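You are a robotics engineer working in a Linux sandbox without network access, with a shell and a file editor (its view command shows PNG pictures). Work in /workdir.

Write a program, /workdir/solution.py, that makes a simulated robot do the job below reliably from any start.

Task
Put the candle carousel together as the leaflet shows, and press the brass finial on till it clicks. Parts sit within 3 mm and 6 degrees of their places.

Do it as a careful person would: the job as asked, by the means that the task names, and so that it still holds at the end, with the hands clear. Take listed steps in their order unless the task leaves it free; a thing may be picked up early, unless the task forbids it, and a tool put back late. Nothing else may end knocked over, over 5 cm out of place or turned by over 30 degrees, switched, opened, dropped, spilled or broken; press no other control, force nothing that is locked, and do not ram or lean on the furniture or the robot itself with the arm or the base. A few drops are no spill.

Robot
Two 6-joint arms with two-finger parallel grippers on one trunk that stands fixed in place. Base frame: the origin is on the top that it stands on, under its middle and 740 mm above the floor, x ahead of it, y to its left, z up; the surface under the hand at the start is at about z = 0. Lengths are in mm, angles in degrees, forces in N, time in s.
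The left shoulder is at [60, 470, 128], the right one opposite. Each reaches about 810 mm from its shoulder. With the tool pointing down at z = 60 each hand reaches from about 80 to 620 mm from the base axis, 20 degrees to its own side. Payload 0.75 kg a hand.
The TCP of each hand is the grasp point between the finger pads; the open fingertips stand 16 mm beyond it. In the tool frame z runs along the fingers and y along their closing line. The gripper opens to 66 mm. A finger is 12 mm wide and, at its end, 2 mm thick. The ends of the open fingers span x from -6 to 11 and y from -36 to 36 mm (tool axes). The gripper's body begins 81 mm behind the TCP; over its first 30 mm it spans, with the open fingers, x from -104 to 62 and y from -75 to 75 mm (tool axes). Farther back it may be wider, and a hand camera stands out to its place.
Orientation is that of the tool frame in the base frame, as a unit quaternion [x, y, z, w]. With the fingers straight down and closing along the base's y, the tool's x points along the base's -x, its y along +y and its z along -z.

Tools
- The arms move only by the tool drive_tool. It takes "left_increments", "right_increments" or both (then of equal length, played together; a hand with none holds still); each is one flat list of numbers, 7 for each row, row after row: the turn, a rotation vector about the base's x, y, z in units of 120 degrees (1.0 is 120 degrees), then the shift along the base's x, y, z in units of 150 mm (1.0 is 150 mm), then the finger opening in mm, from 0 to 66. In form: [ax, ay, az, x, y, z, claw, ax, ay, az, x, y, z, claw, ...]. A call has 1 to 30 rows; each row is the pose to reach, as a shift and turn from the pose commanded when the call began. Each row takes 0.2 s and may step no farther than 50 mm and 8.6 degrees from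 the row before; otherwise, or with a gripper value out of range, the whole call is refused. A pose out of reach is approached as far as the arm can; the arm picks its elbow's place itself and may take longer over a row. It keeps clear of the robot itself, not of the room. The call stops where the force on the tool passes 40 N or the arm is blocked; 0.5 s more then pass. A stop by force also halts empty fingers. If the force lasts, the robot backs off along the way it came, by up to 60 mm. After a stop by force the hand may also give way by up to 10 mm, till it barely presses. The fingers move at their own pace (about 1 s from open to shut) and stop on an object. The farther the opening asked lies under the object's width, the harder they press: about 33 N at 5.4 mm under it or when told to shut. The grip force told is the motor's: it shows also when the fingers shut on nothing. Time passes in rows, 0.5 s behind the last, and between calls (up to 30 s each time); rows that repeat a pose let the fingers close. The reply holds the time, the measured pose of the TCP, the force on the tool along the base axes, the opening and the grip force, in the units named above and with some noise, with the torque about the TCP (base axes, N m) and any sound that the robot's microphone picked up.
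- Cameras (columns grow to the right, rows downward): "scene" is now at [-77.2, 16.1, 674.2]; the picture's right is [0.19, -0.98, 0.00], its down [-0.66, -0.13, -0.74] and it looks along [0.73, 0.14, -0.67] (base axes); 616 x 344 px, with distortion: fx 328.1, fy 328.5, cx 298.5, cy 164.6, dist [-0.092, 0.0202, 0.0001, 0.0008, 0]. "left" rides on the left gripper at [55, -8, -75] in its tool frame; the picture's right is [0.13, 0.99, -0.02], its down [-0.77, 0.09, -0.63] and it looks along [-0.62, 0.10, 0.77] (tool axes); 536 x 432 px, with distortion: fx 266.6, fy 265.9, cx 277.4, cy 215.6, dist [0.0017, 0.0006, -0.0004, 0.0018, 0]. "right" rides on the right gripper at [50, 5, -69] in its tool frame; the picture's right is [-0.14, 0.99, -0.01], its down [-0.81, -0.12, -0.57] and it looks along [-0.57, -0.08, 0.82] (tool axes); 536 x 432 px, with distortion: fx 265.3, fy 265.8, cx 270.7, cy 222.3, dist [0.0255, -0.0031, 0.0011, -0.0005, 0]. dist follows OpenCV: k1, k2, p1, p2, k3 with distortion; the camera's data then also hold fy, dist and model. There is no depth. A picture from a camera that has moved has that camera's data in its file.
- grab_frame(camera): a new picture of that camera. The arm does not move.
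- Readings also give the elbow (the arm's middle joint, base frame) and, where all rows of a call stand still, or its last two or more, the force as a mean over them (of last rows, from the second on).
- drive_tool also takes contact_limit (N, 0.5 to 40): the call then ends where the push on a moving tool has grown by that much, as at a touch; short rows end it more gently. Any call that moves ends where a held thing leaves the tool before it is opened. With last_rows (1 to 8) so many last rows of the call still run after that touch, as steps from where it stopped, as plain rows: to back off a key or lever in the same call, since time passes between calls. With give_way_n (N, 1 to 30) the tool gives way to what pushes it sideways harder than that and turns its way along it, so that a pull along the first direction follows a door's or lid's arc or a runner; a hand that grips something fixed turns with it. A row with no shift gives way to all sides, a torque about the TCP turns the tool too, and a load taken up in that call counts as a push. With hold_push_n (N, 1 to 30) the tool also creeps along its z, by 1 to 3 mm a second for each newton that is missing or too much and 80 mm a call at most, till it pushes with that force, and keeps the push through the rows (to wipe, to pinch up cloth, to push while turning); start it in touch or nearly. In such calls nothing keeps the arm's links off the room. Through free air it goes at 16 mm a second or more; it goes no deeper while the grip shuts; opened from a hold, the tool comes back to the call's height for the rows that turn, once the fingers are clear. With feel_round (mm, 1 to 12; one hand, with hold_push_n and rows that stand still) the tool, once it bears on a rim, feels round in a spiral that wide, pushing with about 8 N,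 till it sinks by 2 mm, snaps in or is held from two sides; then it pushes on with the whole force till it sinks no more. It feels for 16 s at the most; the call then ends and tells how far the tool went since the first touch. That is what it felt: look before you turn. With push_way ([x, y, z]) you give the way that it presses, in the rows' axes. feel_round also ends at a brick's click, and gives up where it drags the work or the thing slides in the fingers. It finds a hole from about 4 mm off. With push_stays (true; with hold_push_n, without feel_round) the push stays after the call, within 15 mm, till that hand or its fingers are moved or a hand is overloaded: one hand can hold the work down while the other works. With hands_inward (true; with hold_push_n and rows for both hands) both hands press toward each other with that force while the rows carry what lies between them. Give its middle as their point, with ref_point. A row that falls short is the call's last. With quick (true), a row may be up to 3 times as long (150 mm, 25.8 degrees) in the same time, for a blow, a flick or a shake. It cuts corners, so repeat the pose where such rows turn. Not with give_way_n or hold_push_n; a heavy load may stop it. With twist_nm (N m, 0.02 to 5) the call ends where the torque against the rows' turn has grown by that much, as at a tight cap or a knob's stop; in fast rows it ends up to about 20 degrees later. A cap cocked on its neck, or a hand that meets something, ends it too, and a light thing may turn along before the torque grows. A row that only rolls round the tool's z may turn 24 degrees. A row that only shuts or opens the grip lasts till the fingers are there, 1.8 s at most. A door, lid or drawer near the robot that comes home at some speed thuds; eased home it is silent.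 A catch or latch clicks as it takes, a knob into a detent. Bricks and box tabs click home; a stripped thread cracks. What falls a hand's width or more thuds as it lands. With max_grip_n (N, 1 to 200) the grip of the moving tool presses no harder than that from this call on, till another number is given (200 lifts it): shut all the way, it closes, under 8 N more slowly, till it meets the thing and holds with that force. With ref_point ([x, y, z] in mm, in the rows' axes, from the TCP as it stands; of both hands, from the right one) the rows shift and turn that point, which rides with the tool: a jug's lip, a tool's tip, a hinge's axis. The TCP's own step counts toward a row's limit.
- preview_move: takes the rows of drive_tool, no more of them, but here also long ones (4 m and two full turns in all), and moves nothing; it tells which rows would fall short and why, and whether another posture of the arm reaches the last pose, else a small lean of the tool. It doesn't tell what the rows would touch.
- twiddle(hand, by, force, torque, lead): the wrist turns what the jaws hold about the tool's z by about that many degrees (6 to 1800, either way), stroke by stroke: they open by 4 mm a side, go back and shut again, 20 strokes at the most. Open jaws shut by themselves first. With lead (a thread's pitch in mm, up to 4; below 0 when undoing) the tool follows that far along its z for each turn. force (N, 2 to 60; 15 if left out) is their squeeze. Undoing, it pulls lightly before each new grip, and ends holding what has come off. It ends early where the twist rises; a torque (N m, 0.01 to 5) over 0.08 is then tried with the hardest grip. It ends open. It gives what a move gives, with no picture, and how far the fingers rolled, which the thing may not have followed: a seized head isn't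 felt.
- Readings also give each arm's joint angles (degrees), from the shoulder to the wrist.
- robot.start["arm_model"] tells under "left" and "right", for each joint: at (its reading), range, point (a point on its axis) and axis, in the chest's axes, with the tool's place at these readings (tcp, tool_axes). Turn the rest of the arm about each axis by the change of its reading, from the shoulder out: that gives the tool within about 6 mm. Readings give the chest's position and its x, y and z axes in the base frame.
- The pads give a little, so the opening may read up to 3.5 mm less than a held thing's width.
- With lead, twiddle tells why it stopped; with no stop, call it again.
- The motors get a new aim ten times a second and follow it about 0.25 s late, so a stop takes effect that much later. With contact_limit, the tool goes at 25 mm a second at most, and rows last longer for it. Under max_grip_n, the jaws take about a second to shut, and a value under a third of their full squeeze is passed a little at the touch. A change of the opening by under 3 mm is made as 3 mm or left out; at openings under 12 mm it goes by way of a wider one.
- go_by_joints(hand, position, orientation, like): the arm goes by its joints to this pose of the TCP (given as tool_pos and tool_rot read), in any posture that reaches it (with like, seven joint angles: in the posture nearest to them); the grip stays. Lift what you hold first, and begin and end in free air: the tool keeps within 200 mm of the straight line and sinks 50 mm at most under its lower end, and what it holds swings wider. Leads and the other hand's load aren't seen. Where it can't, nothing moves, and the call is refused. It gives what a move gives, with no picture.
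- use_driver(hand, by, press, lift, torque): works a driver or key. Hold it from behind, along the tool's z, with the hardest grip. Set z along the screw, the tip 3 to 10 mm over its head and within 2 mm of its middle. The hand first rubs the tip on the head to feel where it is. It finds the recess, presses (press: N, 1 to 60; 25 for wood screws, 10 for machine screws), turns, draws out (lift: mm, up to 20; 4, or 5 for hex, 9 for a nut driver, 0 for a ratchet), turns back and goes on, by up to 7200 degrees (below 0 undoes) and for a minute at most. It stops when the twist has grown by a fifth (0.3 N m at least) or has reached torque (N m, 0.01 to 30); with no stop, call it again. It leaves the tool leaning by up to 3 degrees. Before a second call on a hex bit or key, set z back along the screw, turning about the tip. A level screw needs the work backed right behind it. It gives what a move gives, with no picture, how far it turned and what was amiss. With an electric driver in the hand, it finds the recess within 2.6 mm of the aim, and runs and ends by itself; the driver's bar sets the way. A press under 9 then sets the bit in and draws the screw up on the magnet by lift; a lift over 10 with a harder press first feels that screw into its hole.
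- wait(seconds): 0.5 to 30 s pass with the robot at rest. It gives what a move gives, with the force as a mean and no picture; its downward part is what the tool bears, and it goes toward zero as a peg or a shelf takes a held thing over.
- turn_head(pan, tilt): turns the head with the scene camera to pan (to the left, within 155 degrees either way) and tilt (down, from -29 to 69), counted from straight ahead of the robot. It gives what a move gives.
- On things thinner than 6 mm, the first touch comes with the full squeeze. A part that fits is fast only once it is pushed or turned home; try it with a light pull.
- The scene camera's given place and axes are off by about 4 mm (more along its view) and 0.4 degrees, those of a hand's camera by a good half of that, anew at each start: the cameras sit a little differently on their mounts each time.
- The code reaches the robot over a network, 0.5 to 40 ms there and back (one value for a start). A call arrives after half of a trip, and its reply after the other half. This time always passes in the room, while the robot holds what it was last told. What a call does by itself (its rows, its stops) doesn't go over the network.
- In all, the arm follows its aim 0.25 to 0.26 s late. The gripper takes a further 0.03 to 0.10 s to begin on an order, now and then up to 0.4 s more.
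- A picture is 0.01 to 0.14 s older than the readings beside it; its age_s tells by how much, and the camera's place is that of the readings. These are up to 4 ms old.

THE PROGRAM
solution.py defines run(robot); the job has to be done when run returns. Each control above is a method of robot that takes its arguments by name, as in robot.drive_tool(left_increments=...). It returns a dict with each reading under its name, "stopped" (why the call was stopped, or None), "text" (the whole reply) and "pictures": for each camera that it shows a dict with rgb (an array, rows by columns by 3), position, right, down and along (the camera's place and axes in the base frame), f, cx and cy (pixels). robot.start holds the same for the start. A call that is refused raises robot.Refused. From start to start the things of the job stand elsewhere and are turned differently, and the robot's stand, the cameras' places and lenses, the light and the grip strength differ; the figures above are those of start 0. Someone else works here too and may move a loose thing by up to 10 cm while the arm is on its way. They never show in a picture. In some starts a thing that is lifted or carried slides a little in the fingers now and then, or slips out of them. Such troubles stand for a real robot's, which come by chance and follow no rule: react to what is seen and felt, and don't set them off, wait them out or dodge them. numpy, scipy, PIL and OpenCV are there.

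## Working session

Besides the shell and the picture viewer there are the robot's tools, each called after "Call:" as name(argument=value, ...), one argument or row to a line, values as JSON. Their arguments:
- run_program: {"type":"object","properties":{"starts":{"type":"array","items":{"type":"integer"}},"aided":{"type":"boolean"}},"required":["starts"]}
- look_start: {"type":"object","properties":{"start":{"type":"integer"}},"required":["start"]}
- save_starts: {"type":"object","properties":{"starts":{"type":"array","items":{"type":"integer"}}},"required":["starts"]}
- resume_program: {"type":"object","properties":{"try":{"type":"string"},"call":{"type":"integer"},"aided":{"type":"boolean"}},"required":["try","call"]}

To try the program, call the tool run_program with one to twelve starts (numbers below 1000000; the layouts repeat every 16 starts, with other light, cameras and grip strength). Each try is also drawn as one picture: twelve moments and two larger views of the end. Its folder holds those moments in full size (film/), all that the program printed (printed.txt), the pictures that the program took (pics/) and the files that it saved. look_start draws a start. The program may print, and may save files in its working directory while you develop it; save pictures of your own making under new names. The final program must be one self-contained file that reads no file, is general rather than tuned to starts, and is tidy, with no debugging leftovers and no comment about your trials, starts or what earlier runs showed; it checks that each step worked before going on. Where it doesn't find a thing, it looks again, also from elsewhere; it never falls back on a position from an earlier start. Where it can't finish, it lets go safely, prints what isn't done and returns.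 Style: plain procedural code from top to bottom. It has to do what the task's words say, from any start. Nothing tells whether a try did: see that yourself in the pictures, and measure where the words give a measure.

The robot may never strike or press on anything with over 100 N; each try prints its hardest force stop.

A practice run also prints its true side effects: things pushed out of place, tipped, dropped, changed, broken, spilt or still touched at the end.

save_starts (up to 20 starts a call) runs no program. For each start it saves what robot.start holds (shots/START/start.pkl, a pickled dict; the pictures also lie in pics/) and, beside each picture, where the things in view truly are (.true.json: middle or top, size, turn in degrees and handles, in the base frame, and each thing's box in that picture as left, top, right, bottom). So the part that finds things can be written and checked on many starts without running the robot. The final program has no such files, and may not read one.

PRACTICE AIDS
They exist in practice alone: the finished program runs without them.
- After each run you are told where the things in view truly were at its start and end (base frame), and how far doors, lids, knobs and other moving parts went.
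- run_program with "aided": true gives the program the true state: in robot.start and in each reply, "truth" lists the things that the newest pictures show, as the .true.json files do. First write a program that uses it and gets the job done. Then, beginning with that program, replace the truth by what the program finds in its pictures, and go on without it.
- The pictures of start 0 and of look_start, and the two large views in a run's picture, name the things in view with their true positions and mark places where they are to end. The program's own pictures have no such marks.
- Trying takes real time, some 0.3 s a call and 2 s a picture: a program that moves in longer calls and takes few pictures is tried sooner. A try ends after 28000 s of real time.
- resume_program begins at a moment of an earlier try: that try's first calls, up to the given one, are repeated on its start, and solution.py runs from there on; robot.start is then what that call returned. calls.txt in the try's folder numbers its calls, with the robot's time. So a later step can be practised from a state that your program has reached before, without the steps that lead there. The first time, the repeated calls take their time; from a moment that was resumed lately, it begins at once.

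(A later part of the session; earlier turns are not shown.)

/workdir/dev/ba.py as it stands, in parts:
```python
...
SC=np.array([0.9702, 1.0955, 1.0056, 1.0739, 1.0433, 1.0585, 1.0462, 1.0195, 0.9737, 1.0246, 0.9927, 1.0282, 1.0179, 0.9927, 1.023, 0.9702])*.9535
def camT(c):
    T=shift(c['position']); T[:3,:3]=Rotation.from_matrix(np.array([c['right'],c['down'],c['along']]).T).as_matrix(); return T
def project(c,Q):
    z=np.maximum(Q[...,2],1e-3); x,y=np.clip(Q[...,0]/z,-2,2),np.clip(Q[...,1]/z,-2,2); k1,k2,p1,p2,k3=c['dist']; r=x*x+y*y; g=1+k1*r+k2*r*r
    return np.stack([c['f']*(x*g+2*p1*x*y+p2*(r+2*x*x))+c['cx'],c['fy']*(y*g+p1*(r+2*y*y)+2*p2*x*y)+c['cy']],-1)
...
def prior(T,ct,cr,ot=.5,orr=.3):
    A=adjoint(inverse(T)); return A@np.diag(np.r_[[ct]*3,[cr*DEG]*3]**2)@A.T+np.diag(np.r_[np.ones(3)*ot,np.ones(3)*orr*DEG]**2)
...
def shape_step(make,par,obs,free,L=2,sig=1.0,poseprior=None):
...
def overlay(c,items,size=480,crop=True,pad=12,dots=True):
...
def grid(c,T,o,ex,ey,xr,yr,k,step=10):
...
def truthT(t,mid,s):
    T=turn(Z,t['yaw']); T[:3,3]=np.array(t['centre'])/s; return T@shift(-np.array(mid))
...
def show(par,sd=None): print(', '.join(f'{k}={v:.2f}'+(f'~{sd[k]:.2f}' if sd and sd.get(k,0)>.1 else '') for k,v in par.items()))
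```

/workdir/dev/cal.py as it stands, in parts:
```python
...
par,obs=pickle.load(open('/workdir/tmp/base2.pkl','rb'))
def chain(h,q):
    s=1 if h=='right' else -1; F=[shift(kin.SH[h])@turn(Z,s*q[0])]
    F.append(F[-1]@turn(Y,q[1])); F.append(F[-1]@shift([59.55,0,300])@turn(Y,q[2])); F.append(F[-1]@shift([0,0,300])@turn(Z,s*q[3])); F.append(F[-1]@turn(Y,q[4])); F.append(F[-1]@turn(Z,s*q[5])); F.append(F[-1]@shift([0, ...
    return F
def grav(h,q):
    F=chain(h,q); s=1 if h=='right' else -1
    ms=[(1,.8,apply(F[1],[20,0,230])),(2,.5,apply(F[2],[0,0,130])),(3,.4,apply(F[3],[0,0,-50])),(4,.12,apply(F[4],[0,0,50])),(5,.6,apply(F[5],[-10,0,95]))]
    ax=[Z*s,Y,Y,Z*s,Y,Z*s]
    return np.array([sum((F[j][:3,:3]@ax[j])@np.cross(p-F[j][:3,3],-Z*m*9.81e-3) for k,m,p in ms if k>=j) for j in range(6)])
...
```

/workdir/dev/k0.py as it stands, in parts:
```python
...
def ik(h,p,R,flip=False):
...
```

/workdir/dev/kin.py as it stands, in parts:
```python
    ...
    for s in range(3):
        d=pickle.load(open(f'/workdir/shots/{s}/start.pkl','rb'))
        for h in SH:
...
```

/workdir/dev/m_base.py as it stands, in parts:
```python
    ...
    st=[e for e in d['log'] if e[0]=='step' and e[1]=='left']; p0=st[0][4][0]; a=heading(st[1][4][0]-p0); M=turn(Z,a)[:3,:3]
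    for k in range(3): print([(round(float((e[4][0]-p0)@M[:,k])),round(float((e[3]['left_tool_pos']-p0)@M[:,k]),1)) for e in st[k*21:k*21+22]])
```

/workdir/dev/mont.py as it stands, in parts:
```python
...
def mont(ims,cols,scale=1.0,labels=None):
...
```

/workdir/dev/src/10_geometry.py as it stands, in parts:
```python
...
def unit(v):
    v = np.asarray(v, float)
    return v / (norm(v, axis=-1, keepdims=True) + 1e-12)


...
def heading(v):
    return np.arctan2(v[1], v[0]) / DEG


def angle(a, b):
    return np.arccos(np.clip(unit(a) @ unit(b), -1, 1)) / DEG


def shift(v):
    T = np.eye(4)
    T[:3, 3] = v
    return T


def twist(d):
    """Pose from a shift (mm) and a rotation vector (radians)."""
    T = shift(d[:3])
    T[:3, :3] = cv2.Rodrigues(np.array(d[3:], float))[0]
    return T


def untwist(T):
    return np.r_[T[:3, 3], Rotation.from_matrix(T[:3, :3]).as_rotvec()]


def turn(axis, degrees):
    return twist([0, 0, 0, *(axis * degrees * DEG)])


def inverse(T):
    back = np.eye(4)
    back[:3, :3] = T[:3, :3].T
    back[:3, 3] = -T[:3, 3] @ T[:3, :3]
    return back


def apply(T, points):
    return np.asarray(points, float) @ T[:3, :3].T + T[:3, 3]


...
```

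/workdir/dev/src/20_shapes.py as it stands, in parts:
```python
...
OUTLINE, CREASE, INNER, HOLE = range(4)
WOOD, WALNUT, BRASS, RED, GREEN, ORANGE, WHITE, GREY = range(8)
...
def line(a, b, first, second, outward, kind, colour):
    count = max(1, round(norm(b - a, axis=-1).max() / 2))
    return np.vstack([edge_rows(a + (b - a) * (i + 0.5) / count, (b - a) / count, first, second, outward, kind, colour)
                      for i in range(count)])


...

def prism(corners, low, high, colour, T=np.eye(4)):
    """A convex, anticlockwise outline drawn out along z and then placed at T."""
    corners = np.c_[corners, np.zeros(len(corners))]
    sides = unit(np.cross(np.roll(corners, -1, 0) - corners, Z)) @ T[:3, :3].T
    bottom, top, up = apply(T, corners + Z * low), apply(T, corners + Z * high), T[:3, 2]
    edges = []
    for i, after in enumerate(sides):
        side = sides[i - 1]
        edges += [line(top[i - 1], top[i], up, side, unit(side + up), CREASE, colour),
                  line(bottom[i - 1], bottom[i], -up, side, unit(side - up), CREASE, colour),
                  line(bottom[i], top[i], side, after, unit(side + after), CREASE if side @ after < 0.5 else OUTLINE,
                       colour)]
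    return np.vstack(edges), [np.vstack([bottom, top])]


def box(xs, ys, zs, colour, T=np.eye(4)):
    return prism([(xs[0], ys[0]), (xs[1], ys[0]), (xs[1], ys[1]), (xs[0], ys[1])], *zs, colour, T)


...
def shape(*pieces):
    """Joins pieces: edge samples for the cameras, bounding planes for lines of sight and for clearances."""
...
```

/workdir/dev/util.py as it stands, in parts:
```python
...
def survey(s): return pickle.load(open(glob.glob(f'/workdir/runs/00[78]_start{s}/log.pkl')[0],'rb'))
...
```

View /workdir/tmp/a.png

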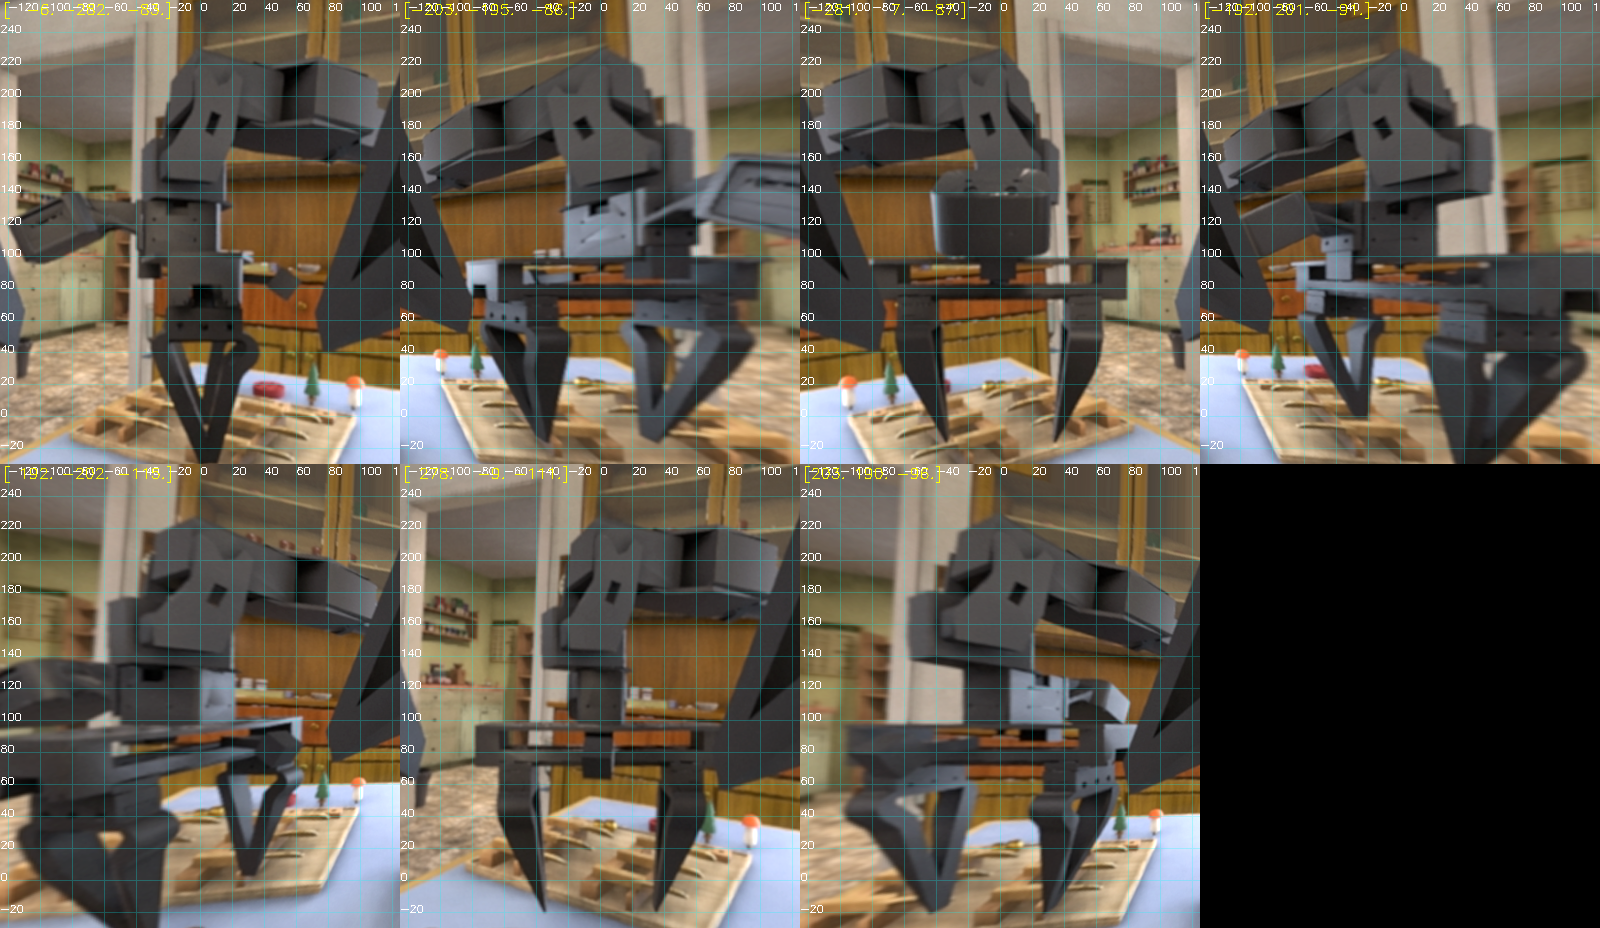

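```bash
cd /workdir && python - <<'E'
import re
s=open('dev/src/20_shapes.py').read()
a=s.index('def prism('); b=s.index('def box(')
s=s[:a]+'''def loft(bottom, top, colour):
    """A convex piece between two outlines that run anticlockwise as seen from the top."""
    bottom, top = np.array(bottom, float), np.array(top, float)
    sides = unit(np.cross(np.roll(bottom, -1, 0) - bottom, top - bottom))
    up = unit(np.cross(top[1] - top[0], top[2] - top[1]))
    edges = []
    for i, after in enumerate(sides):
        side = sides[i - 1]
        edges += [line(top[i - 1], top[i], up, side, unit(side + up), CREASE, colour),
                  line(bottom[i - 1], bottom[i], -up, side, unit(side - up), CREASE, colour),
                  line(bottom[i], top[i], side, after, unit(side + after), CREASE if side @ after < 0.5 else OUTLINE,
                       colour)]
    return np.vstack(edges), [np.vstack([bottom, top])]


def prism(corners, low, high, colour, T=np.eye(4)):
    return loft(*(apply(T, [(x, y, z) for x, y in corners]) for z in (low, high)), colour)


'''+s[b:]
open('dev/src/20_shapes.py','w').write(s)
E
cat > dev/vw.py <<'E'
from cal import *
import json
CAL,V=pickle.load(open('/workdir/tmp/views.pkl','rb')); VI={c['id']:c for c in V}
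def toolT(s,h,r):
    M,x=CAL[s,h]; q=np.delete(kin.ik(h,r[h+'_tool_pos'],Rotation.from_quat(r[h+'_tool_rot']).as_matrix()),2); g=grav(h,q)
    return chain(h,q+x[:6]+x[6:12]*g+x[12:18]*np.tanh(g/.05))[-1]
def truth(s):
    out=[]
    for f in glob.glob(f'/workdir/shots/{s}/pics/*.true.json')+glob.glob(f'/workdir/shots/{s+16}/pics/*.true.json'):
        for t in json.load(open(f))['things']:
            if not any(o['name']==t['name'] and norm(np.array(o['centre'])-t['centre'])<3 for o in out): out.append(t)
    return out
def rel(c,T):
    W=c['W'].copy(); W[:3,3]/=SC[c['s']]; return inverse(W)@T
E
cat > dev/m_finger.py <<'E'
from vw import *
def mk(p,sg):
    g=Record(**p)
    def ring(x0,x1,x2,x3,y0,y1,z):
        r=[(x0,y0*sg,z),(x1,y0*sg,z),(x3,y1*sg,z),(x2,y1*sg,z)]; return r if sg>0 else r[::-1]
    sh=shape(loft(ring(g.r0,g.r1,g.r0+g.d0,g.r1-g.d1,g.ry,g.ry+g.rt,-40),ring(g.t0,g.t1,g.t0+g.d0*g.tt/g.rt,g.t1-g.d1*g.tt/g.rt,g.ty,g.ty+g.tt,g.tz),GREY))
    k=sh.point[:,2]>-33.3
    for f in 'point along first second outward kind colour'.split(): setattr(sh,f,getattr(sh,f)[k])
    sh.kind[:]=0
    return sh
if __name__=='__main__':
  ims=[]
  for sg in (1,-1):
    par=dict(r0=-21,r1=25,d0=0,d1=0,ry=0,rt=24,t0=-1,t1=6,ty=0,tt=2,tz=16); obs=[]
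    for c in V:
        if c['name']=='gap' or c['id'][-3:] in ('c10','c50','s11') or c['id'][-2:]=='s5':
            if c['r'][c['h']+'_finger_gap']<10: continue
            T=inverse(c['W'])@c['tool']@shift(Y*sg*c['r'][c['h']+'_finger_gap']/2)
        elif c['name']=='grip': T=inverse(c['W'])@toolT(c['s'],'left',c['r'])@shift(Y*sg*33)
        else: continue
        c.pop('mask',0); obs.append(dict(c=c,T=T,T0=T,S=prior(T,.4,.05,.05,.05)))
    for L in (10,8,6,4,4,3,3,2,2):
        r,sd=shape_step(lambda p:mk(p,sg),par,obs,list(par),L); print(round(r,2),end=' ')
    show(par,sd); sh=mk(par,sg)
    for o in obs[1::9][:5]: ims.append(overlay(o['c'],[(sh,o['T'],())],320))
    print([(o['c']['id'],o['c']['r'][o['c']['h']+'_finger_gap'],untwist(inverse(o['T0'])@o['T'])[:3].round(1).tolist()) for o in obs if o['c']['name']=='gap'][:9])
  cv2.imwrite('/workdir/tmp/a.png',mont(ims,5))
E
cd dev; python m_finger.py; cd ..; cat > tmp/v.py <<'E'
import sys; sys.path.insert(0,'/workdir/dev')
from vw import *
ims=[];lab=[]
for name,H,k,n in (('turned pillar',129,5.5,3),('little candle',71,9.5,2),('spindle turntable',152,4.7,1)):
    C=[]
    for s in (0,14,15):
        for t in truth(s):
            if t['name']!=name: continue
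            for c in V:
                if c['s']!=s or 'mask' not in c: continue
                T=rel(c,truthT(t,(0,0,H/2),SC[s])); Q=apply(T,[(0,0,z) for z in np.linspace(0,H,6)]); uv=project(c,Q).astype(int)
                if Q[:,2].min()<30 or uv.min()<10 or uv[:,0].max()>525 or uv[:,1].max()>420 or c['mask'][uv[:,1],uv[:,0]].any(): continue
                e=inverse(T)[:3,3]-Z*H/2; C.append((np.hypot(*e[:2])**2/norm(e)**3,c,T))
    C.sort(key=lambda a:-a[0])
    for q,c,T in C[:n]: ims.append(side(c,T,(-130/k,130/k),(-5,H+5),k,5)); lab.append(c['id']+str(inverse(T)[:3,3].round()))
cv2.imwrite('tmp/b.png',mont(ims,6,1)); print(lab)
E
python tmp/v.py
```

```text
2.54 1.87 1.37 1.06 0.98 0.81 0.82 0.61 0.62 r0=-16.81~0.34, r1=13.01~0.44, d0=-4.97~0.54, d1=-7.65~0.44, ry=-0.70~0.13, rt=26.91~0.30, t0=0.25~0.38, t1=8.36~0.21, ty=0.11~0.13, tt=-0.17~0.49, tz=17.75~0.88
[('0c30', 50.0, [-0.2, 0.5, -0.3]), ('0c31', 29.9, [-0.1, -0.2, -0.0]), ('0c32', 15.0, [-0.3, 1.1, -0.4]), ('0c63', 50.0, [-0.2, -0.2, -0.0]), ('0c64', 29.9, [0.2, -0.7, 0.1]), ('0c65', 15.0, [0.1, 0.0, 0.0]), ('14c30', 49.9, [-0.3, 0.0, -0.2]), ('14c31', 30.0, [-0.1, -0.3, -0.0]), ('14c32', 15.0, [-0.1, -0.4, -0.0])]
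2.49 1.85 1.36 0.92 1.0 0.7 0.75 0.49 0.48 r0=-17.18~0.35, r1=13.13~0.36, d0=-4.87~0.45, d1=-6.75~0.36, ry=-0.39~0.13, rt=26.63~0.27, t0=-0.07~0.35, t1=8.31~0.19, ty=-0.12~0.10, tt=0.01~0.46, tz=18.25~0.88
[('0c30', 50.0, [0.2, 0.4, 0.2]), ('0c31', 29.9, [0.1, -0.1, 0.0]), ('0c32', 15.0, [-0.2, -0.4, -0.1]), ('0c63', 50.0, [-0.4, -0.4, -0.3]), ('0c64', 29.9, [-0.2, 0.5, 0.0]), ('0c65', 15.0, [-0.2, 0.1, -0.1]), ('14c30', 49.9, [0.2, 1.5, 0.4]), ('14c31', 30.0, [-0.3, -0.1, -0.1]), ('14c32', 15.0, [-0.2, -0.1, -0.1])]
['0u18[-51. 169. 170.]', '0u18[-111.  169.  170.]', '14c7[-65. 324. 158.]', '0u18[-51. 234. 171.]', '14s9[ -49. -322.  134.]', '0u23[-118.   49.  205.]']
```

View /workdir/tmp/a.png

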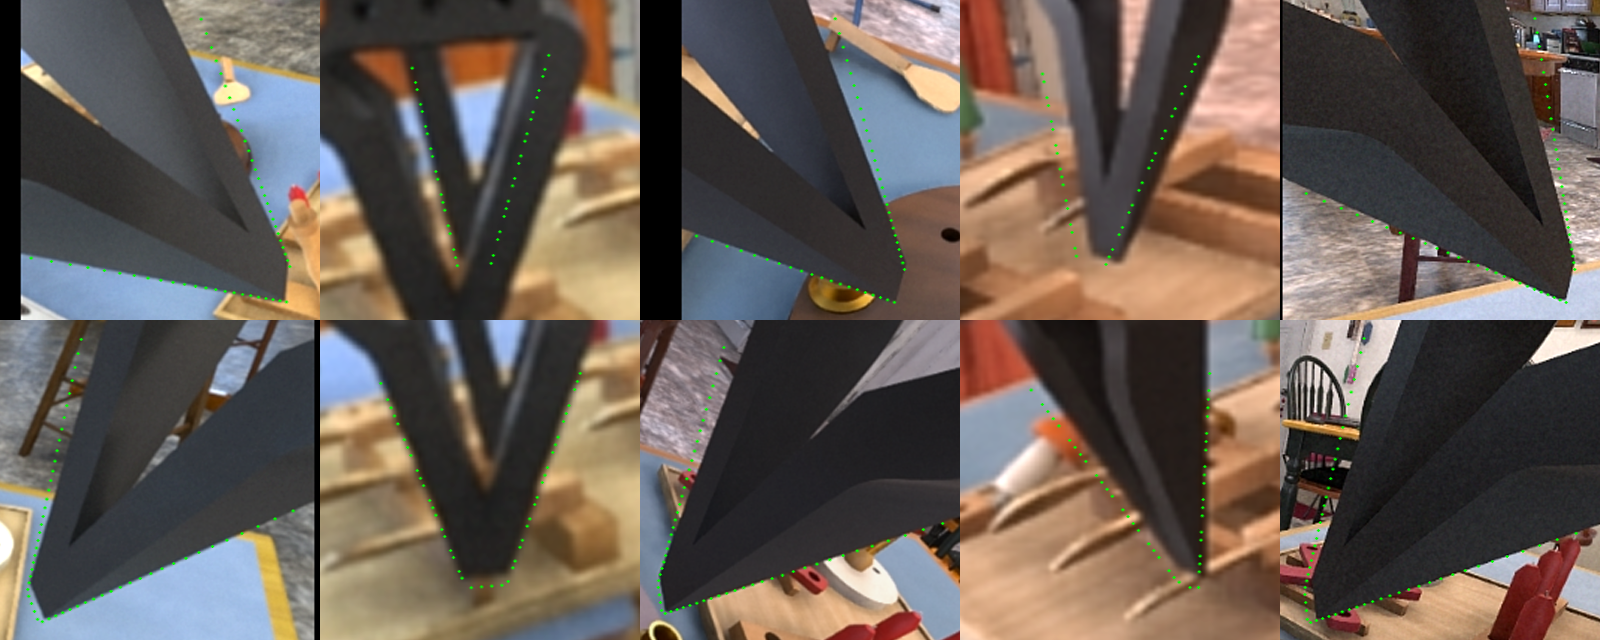

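View /workdir/tmp/b.png

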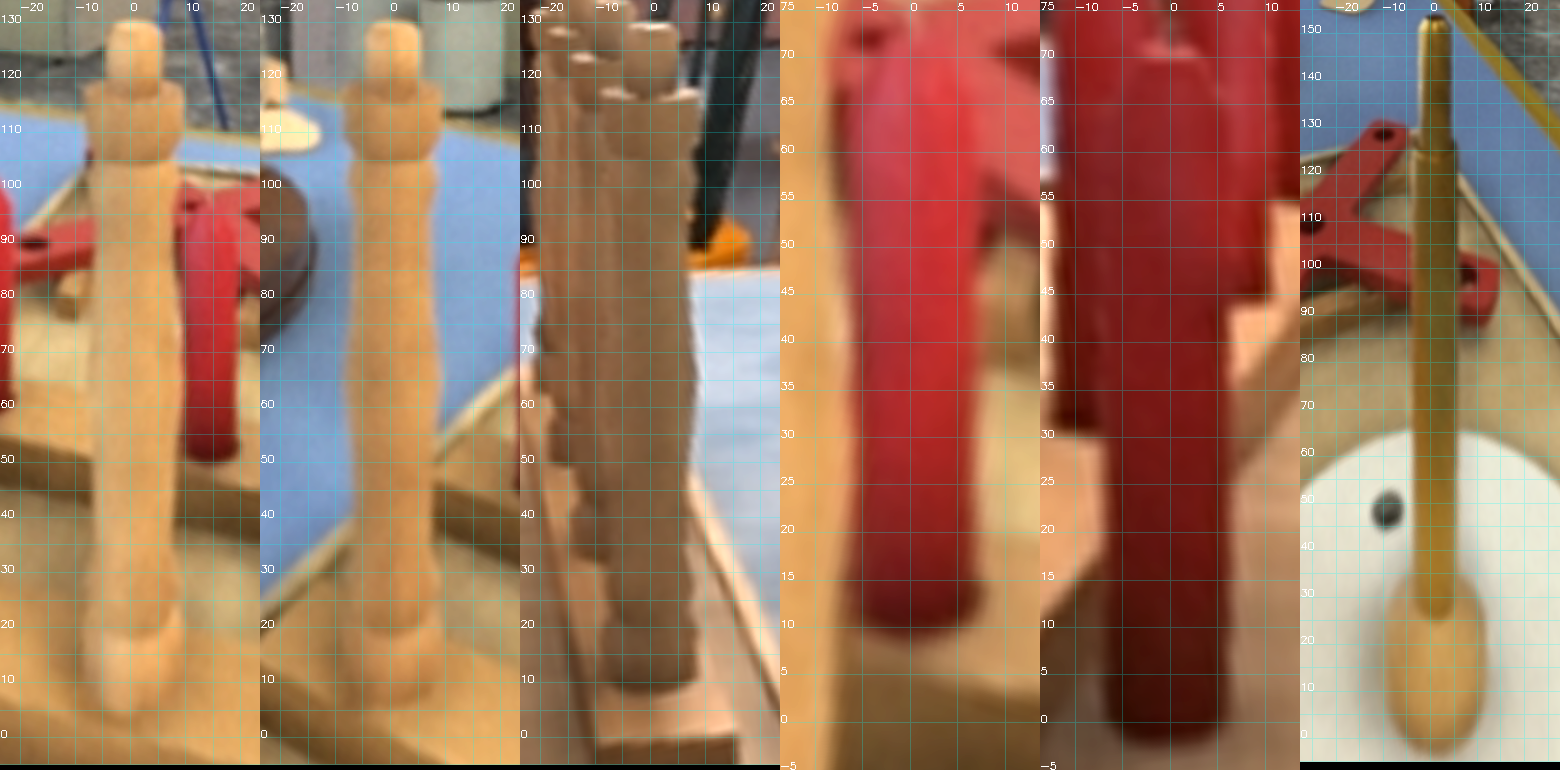

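```bash
cd /workdir && cat > dev/src/30_kinematics.py <<'E'
# ---------------------------------------------------------------- the arms' kinematics

SHOULDERS = {"left": np.array([60.0, 470, 128]), "right": np.array([60.0, -470, 128])}
UPPER_ARM, FOREARM, HAND = np.array([59.55, 0, 300]), 300.0, 199.8
JOINTS = ((0 * Z, Z), (0 * Z, Y), (UPPER_ARM, Y), (FOREARM * Z, Z), (0 * Z, Y), (HAND * Z, Z))
LOWEST, HIGHEST = np.array([-110, -70, 27, -163, -93, -163]), np.array([110, 61, 160, 163, 115, 163])


def frames(arm, joints):
    """The frames behind the six joints; the last one is the tool's. Takes any number of postures."""
    joints = np.asarray(joints, float)
    T, chain = shift(SHOULDERS[arm.name]), []
    for j, (reach, axis) in enumerate(JOINTS):
        a = joints[..., j, None, None] * DEG
        K = np.zeros((4, 4))
        K[:3, :3] = np.cross(np.eye(3), axis)
        T = T @ (shift(reach) + np.sin(a) * K + (1 - np.cos(a)) * (K @ K))
        chain.append(T)
    return np.stack(chain, -3)


def solve(arm, tool, bend=1):
    """Joint angles for tool poses, with the wrist bent to the given side; NaN where out of reach."""
    R = tool[..., :3, :3]
    x, y, z = np.moveaxis(tool[..., :3, 3] - R[..., 2] * HAND - SHOULDERS[arm.name], -1, 0)
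    upper, crank = norm(UPPER_ARM), np.arctan2(UPPER_ARM[0], UPPER_ARM[2])
    cosine = (x * x + y * y + z * z - upper ** 2 - FOREARM ** 2) / (2 * upper * FOREARM)
    elbow = np.arccos(np.where(abs(cosine) <= 1, cosine, np.nan))
    lean = np.arctan2(np.hypot(x, y), z) - np.arctan2(FOREARM * np.sin(elbow), upper + FOREARM * cosine)
    joints = np.stack([np.arctan2(y, x), lean - crank, elbow + crank, 0 * x, 0 * x, 0 * x], -1) / DEG
    M = frames(arm, joints)[..., 2, :3, :3].swapaxes(-1, -2) @ R
    joints[..., 3] = np.arctan2(bend * M[..., 1, 2], bend * M[..., 0, 2]) / DEG
    joints[..., 4] = bend * np.arccos(np.clip(M[..., 2, 2], -1, 1)) / DEG
    joints[..., 5] = np.arctan2(bend * M[..., 2, 1], -bend * M[..., 2, 0]) / DEG
    return joints


def leeway(joints):
    """How far postures are from the joints' ends and from a straight wrist, in degrees."""
    room = np.minimum(np.minimum(joints - LOWEST, HIGHEST - joints).min(-1), abs(joints[..., 4]) - 12)
    return np.nan_to_num(room, nan=-99)


def pointing(course, tilt, roll=0):
    """Tool orientation: tilted from straight down toward the course, then rolled about the fingers."""
    return turn(Z, course) @ turn(Y, 180 - tilt) @ turn(Z, roll)


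E
cat > dev/exp.py <<'E'
# experiment layer with hard-coded calibration
import pickle
np.set_printoptions(precision=2,suppress=True,linewidth=200)
PLAY=np.array([.2,1.15,.42,.2,.22,.2])
LOGF=open('log.txt','w'); LOG=[]
def P(*a): print(*a,file=LOGF,flush=True)
W=Record()
def setup(robot):
    W.robot=robot; z=round(robot.start['left_tool_pos'][0]); W.s=s=STARTX[z]; W.sc=SCS[s]; W.arms=[]
    for h in SHOULDERS:
        sg=np.array([1,1,1,1,1,1.]) if h=='right' else np.array([-1,1,1,-1,1,-1.])
        W.arms.append(Record(name=h,sg=sg,off=np.array(OFFS[s,h])*sg,M=np.array(MOUNT[s,h]),side=np.zeros(6),claw=66,q=None))
    read(robot.start)
    for a in W.arms: a.aim=a.q.copy()
    return W.arms
def read(r):
    W.r=r
    for a in W.arms:
        h=a.name; T=shift(r[h+'_tool_pos']); T[:3,:3]=Rotation.from_quat(r[h+'_tool_rot']).as_matrix()
        q=np.delete(r[h+'_joint angles'],2)*a.sg; a.q=solve(a,T,np.sign(q[4]) or 1) if abs(q[4])>8 else q; a.gap=r[h+'_finger_gap']; a.F=np.array(r.get(h+'_mean force',r[h+'_contact_force']))
    ex=[l for l in r['text'].split('\n') if not l.startswith(('left_','right_','chest','head','t:')) and 'allow a turn' not in l]
    if ex or r.get('stopped'): P('   !!',r.get('stopped'),ex)
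def tool(a): return frames(a,a.q+a.off)[-1]
def goq(a,q):
    q0=a.q; aim=q-a.off; T=frames(a,aim)[-1]; t0=W.r['t']
    read(W.robot.go_by_joints(hand=a.name,position=T[:3,3].tolist(),orientation=Rotation.from_matrix(T[:3,:3]).as_quat().tolist(),like=np.insert(aim*a.sg,2,0).tolist()))
    a.aim=aim; a.side=np.sign(a.q-q0); LOG.append(('go',a.name,None,slim(W.r),dict(q0=q0,aim=aim,q=a.q,dt=W.r['t']-t0)))
def best(a,T):
    c=[solve(a,T,b) for b in (1,-1)]; c=[q for q in c if leeway(q)>0]
    return min(c,key=lambda q:abs(q[3])+.3*abs(q[5])) if c else None
def go(a,T):
    q=best(a,T)
    if q is None: P('unreach',T[:3,3],solve(a,T)); return False
    try: goq(a,q)
    except W.robot.Refused as e: P('refused',e); return False
    return True
def slim(r): return {k:v for k,v in r.items() if k not in('pictures','text')}
def play(a,aims,**kw):
    T0=frames(a,a.aim)[-1]; rows=[]
    for T in frames(a,aims)[:,-1]: rows+=[*(Rotation.from_matrix(T[:3,:3]@T0[:3,:3].T).as_rotvec()/DEG/120),*((T[:3,3]-T0[:3,3])/150),a.claw]
    q0,aim0=a.q,a.aim; read(W.robot.drive_tool(**{a.name+'_increments':[float(v) for v in rows]},**kw)); a.aim=aims[-1]
    LOG.append(('play',a.name,None,slim(W.r),dict(q0=q0,aim0=aim0,aim=a.aim,q=a.q)))
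def glide(a,goal,step=4,tag=''):
    T=tool(a); d=untwist(inverse(T)@goal); n=int(min(26,max(norm(d[:3])/step,norm(d[3:])/DEG/3)))+1
    Q=solve(a,np.array([T@twist(d*i/n) for i in range(n+1)]),np.sign(a.q[4]))-a.off
    aims=[]; side=a.side; q0=a.q; aim0=a.aim
    for i in range(1,n+1):
        dq=Q[i]-Q[i-1]; side=np.where(abs(dq)*n>.03,np.sign(dq),side)
        if i==1: aims.append(a.aim+PLAY*(side-a.side)*.8)
        aims.append(a.aim+Q[i]-Q[0]+PLAY*(side-a.side))
    play(a,np.array(aims+[aims[-1]])); a.side=side
    e=untwist(inverse(goal)@tool(a)); P(' ',tag,a.name,'err',tool(a)[:3,3]-goal[:3,3],e[3:]/DEG,'F',a.F,'gap',a.gap)
    return tool(a)[:3,3]-goal[:3,3]
def settle(a,goal,n=4,tol=.7):
    for i in range(n):
        if norm(glide(a,goal,tag='settle')*[1,1,.5])<tol: break
def claw(a,w,**kw):
    a.claw=w; play(a,np.array([a.aim]*3),**kw); P('  claw',w,a.gap,W.r[a.name+'_gripper_force'])
def shot(a,name,**info):
    r=W.robot.grab_frame(camera=a.name); c=r['pictures'][a.name]; c['W']=tool(a)@a.M; c['tools']={b.name:tool(b) for b in W.arms}; c['truth']=r.get('truth'); c.update(info)
    LOG.append((name,a.name,c,slim(W.r),None)); return c
def look(a,pos,target,minz=40):
    al=unit(np.array(target)-pos); r=unit(np.cross(al,Z+1e-3*X)); C=shift(pos); C[:3,:3]=np.array([r,np.cross(al,r),al]).T; B=None
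    for roll in range(0,360,10):
        T=C@turn(Z,roll)@inverse(a.M); q=best(a,T)
        if q is None or apply(T,[[0,36,16],[0,-36,16],[-115,30,-98],[-115,-30,-98],[62,75,-81],[62,-75,-81],[0,0,-200]])[:,2].min()<minz: continue
        sc=min(leeway(q),15)-abs(q[3])*.1-abs(q[5])*.02-T[2,2]*20
        if B is None or sc>B[0]: B=(sc,T)
    if B is None: P('no view',pos,target); return False
    return go(a,B[1])
def save(): pickle.dump(LOG,open('log.pkl','wb'))
E
cat > dev/mkcal.py <<'E'
from vw import *
o='STARTX='+repr({round(pickle.load(open(f'/workdir/shots/{s}/start.pkl','rb'))['left_tool_pos'][0]):s for s in (0,14,15)})+'\n'
o+='SCS='+repr({s:float(SC[s]) for s in (0,14,15)})+'\n'
o+='OFFS='+repr({k:(x[:6]+x[6:12]*np.array([0,5,3,0,.4,0])+x[12:18]*np.array([0,1,1,0,1,0])).round(3).tolist() for k,(M,x) in CAL.items()})+'\n'
o+='MOUNT='+repr({k:(M@twist(x[24:30]*[1,1,1,DEG,DEG,DEG])).tolist() for k,(M,x) in CAL.items()})+'\n'
o+='TRUTH='+repr({s:truth(s) for s in (0,14,15)})+'\n'
open('/workdir/dev/caldata.py','w').write(o); print(o[:60])
for s in (14,15):
    for t in truth(s): print(s,t['name'],t['centre'],t['yaw'],t['tilt'],t['foot_top_z'])
c=VI['0u5']
for uv in ((536-(1297-1072),432-193),(536-(1326-1072),432-212)):
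    d=ray(c,uv)[0]@c['W'][:3,:3].T; print(c['W'][:3,3]+d*(9-c['W'][2,3])/d[2])
E
cd dev && python mkcal.py
```

```text
STARTX={288: 0, 274: 14, 294: 15}
SCS={0: 0.9250857, 14: 0.9
14 carousel base [429.0, 7.0, 16.0] 95.0 0 [-6.0, 37.0]
14 turned pillar [422.0, -358.0, 66.0] 94.0 0 [3.0, 129.0]
14 little candle [485.0, -354.0, 37.0] 94.0 0 [2.0, 71.0]
14 turned pillar [418.0, -300.0, 66.0] 94.0 0 [3.0, 129.0]
14 little candle [481.0, -296.0, 37.0] 94.0 0 [2.0, 71.0]
14 turned pillar [414.0, -241.0, 66.0] 94.0 0 [3.0, 129.0]
14 little candle [477.0, -237.0, 37.0] 94.0 0 [2.0, 71.0]
14 turned pillar [410.0, -183.0, 66.0] -15.0 0 [3.0, 129.0]
14 little candle [451.0, -183.0, 37.0] -152.0 0 [2.0, 71.0]
14 spindle turntable [605.0, -325.0, 76.0] 94.0 0 [2.0, 150.0]
14 top cross [597.0, -198.0, 16.0] 94.0 0 [12.0, 20.0]
14 toadstool [392.0, 372.0, 18.0] -75.0 58 [-10.0, 46.0]
14 vane hub [319.0, 457.0, 2.0] -171.0 0 [-6.0, 10.0]
14 carousel vane [428.0, 192.0, 22.0] -172.0 0 [6.0, 38.0]
14 carousel vane [420.0, 252.0, 22.0] -172.0 0 [6.0, 38.0]
14 carousel vane [411.0, 312.0, 22.0] -172.0 0 [6.0, 38.0]
14 little fir tree [562.0, 472.0, 28.0] 18.0 0 [-6.0, 63.0]
15 carousel base [462.0, -2.0, 16.0] 106.0 0 [-4.0, 36.0]
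15 turned pillar [346.0, -344.0, 64.0] 86.0 0 [4.0, 123.0]
15 little candle [406.0, -349.0, 36.0] 86.0 0 [3.0, 69.0]
15 turned pillar [350.0, -289.0, 64.0] 86.0 0 [4.0, 123.0]
15 little candle [410.0, -293.0, 36.0] 86.0 0 [3.0, 69.0]
15 turned pillar [354.0, -234.0, 64.0] 86.0 0 [4.0, 123.0]
15 little candle [414.0, -238.0, 36.0] 86.0 0 [3.0, 69.0]
15 turned pillar [358.0, -178.0, 64.0] -28.0 0 [4.0, 123.0]
15 little candle [400.0, -185.0, 36.0] -45.0 0 [3.0, 69.0]
15 spindle turntable [523.0, -337.0, 73.0] 86.0 0 [3.0, 144.0]
15 top cross [532.0, -217.0, 16.0] 86.0 0 [12.0, 20.0]
15 little fir tree [440.0, 455.0, 28.0] 107.0 0 [-4.0, 60.0]
15 toadstool [383.0, 467.0, 20.0] 73.0 0 [-4.0, 45.0]
15 vane hub [511.0, 470.0, 3.0] -85.0 0 [-4.0, 10.0]
15 carousel vane [453.0, 205.0, 22.0] -179.0 0 [7.0, 37.0]
15 carousel vane [452.0, 262.0, 22.0] -179.0 0 [7.0, 37.0]
[547.08 457.28   9.  ]
[535.4  442.65   9.  ]
```

```bash
cd /workdir && cat > tmp/v.py <<'E'
import sys; sys.path.insert(0,'/workdir/dev')
from vw import *
sift=cv2.SIFT_create()
def tri(cs,uvs):
    A=np.zeros((3,3)); b=np.zeros(3); R=[]
    for c,uv in zip(cs,uvs):
        d=unit(ray(c,uv)[0]@c['W'][:3,:3].T); M=np.eye(3)-np.outer(d,d); A+=M; b+=M@c['W'][:3,3]; R.append((M,c['W'][:3,3]))
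    p=np.linalg.solve(A,b); return p,max(norm(M@(p-o)) for M,o in R)
PP=[]
for a,b in ((26,27),(26,28),(27,28),(28,29),(13,14),(13,15),(14,15),(15,16)):
    a,b=VI[f'0u{a}'],VI[f'0u{b}']; (k1,d1),(k2,d2)=[sift.detectAndCompute(c['rgb'],(~c['mask']).astype(np.uint8)) for c in (a,b)]
    for m,n in cv2.BFMatcher().knnMatch(d1,d2,k=2):
        if m.distance<.7*n.distance:
            p,e=tri((a,b),(k1[m.queryIdx].pt,k2[m.trainIdx].pt))
            if e<.5 and p[2]>8 and 100<p[0]<400: PP.append(p)
PP=np.array(PP); k=np.ones(len(PP),bool)
for t in (20,8,4,3):
    m=PP[k].mean(0); n=np.linalg.svd(PP[k]-m)[2][2]; k=abs((PP-m)@n)<t
n*=np.sign(n[0]); print(k.sum(),m,n,heading(n),angle(n,Z))
def onplane(c,uv,W=None):
    W=c['W'] if W is None else W; d=ray(c,uv)[0]@W[:3,:3].T; return W[:3,3]+d*((m-W[:3,3])@n)/(d@n)
print(onplane(VI['0u26'],(535-304,431-336)),onplane(VI['0u17'],(535-177,431-345)))
c=pickle.load(open('shots/0/start.pkl','rb'))['pictures']['scene']
for uv in ((185,249),(477,304)): print(onplane(c,uv,camT(c)))
ims=[]
for s in (0,3,7,10,12,14):
    c=survey(s)['log'][0][2]; ims.append(np.ascontiguousarray(c['rgb'][60:,40:-40,::-1]))
cv2.imwrite('tmp/a.png',mont(ims,2,1.5,[0,3,7,10,12,14]))
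E
python tmp/v.py
```

```text
540 [242.49  -2.3   96.03] [ 0.87 -0.04  0.5 ] -2.8119474499817714 60.275146049788994
[ 286.49 -186.89    3.2 ] [ 285.23 -188.74    5.25]
[ 83.46 165.79 388.67]
[ 1032.9   -947.41 -1367.85]
```

View /workdir/tmp/a.png

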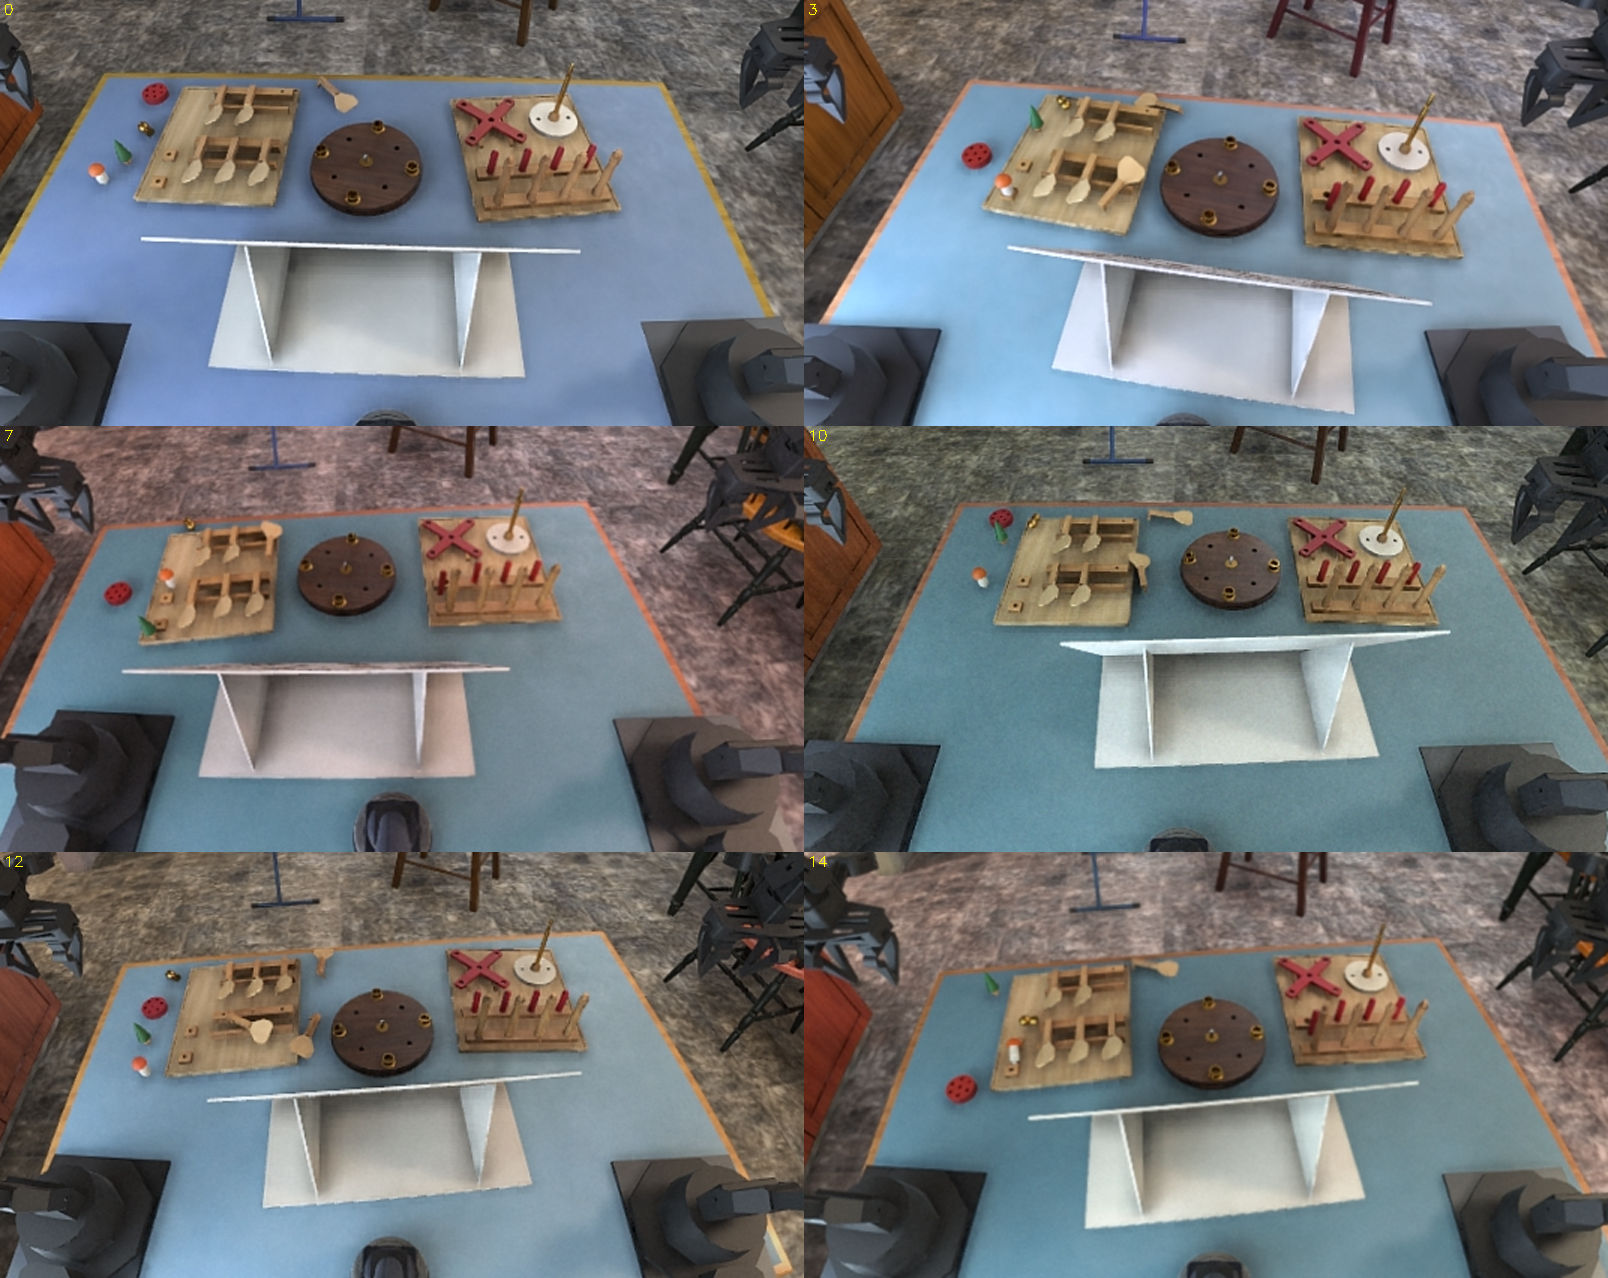

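```bash
cd /workdir && cat > tmp/v.py <<'E'
import sys; sys.path.insert(0,'/workdir/dev')
from vw import *
c=survey(0)['log'][0][2]; Wc=camT(c)
def hit(uv,o,n):
    d=ray(c,(uv[0]/1.5+40,uv[1]/1.5+60))[0]@Wc[:3,:3].T; return Wc[:3,3]+d*((o-Wc[:3,3])@n)/(d@n)
a,b=hit((209,367),Z*2,Z),hit((524,376),Z*2,Z); e=unit(a-b); print(a,b,norm(a-b),heading(e))
print('top',hit((141,239),a,e),hit((579,252),b,e))
g1,g2=hit((272,365),Z*2,Z),hit((462,372),Z*2,Z); print(g1,g2,hit((243,246),g1,e),hit((480,253),g2,e))
print('table',[hit(u,Z*0,Z) for u in ((104,73),(663,82),(770,318),(0,262))])
ims=[]
s=0; T=turn(Z,4); T[:3,3]=np.array([379,-348,0])/SC[s]
for i in ('0u18','0u21'): ims.append(grid(VI[i],rel(VI[i],T),Z*18,-Y,X,(-240,60),(-50,290),2.3,20))
s=14; T=turn(Z,8); T[:3,3]=np.array([420,252,-6])/SC[s]
c2=survey(14)['log'][1][2]; c2['W']=camT(c2); c2['s']=14
ims.append(grid(c2,rel(c2,T),Z*14,-Y,X,(-180,120),(-90,250),2.3,20))
s=0; T=turn(Z,-3); T[:3,3]=np.array([447,266,0])/SC[s]
for i in ('0s4','0s5','0s6'): ims.append(grid(VI[i],rel(VI[i],T),Z*14,-Y,X,(-180,120),(-90,250),2.3,20))
cv2.imwrite('tmp/a.png',mont(ims,3,.85))
E
python tmp/v.py
```

```text
[110.77 236.01   2.  ] [ 100.79 -177.02    2.  ] 413.1556997555703 88.61556711316646
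top [151.19 235.03 263.27] [ 139.42 -177.96  261.18]
[115.25 152.38   2.  ] [107.15 -96.57   2.  ] [172.71 150.99 214.62] [173.78 -98.18 198.8 ]
table [array([707.27, 605.94,   0.  ]), array([ 677.19, -573.8 ,    0.  ]), array([ 169.74, -552.96,    0.  ]), array([258.75, 609.38,  -0.  ])]
```

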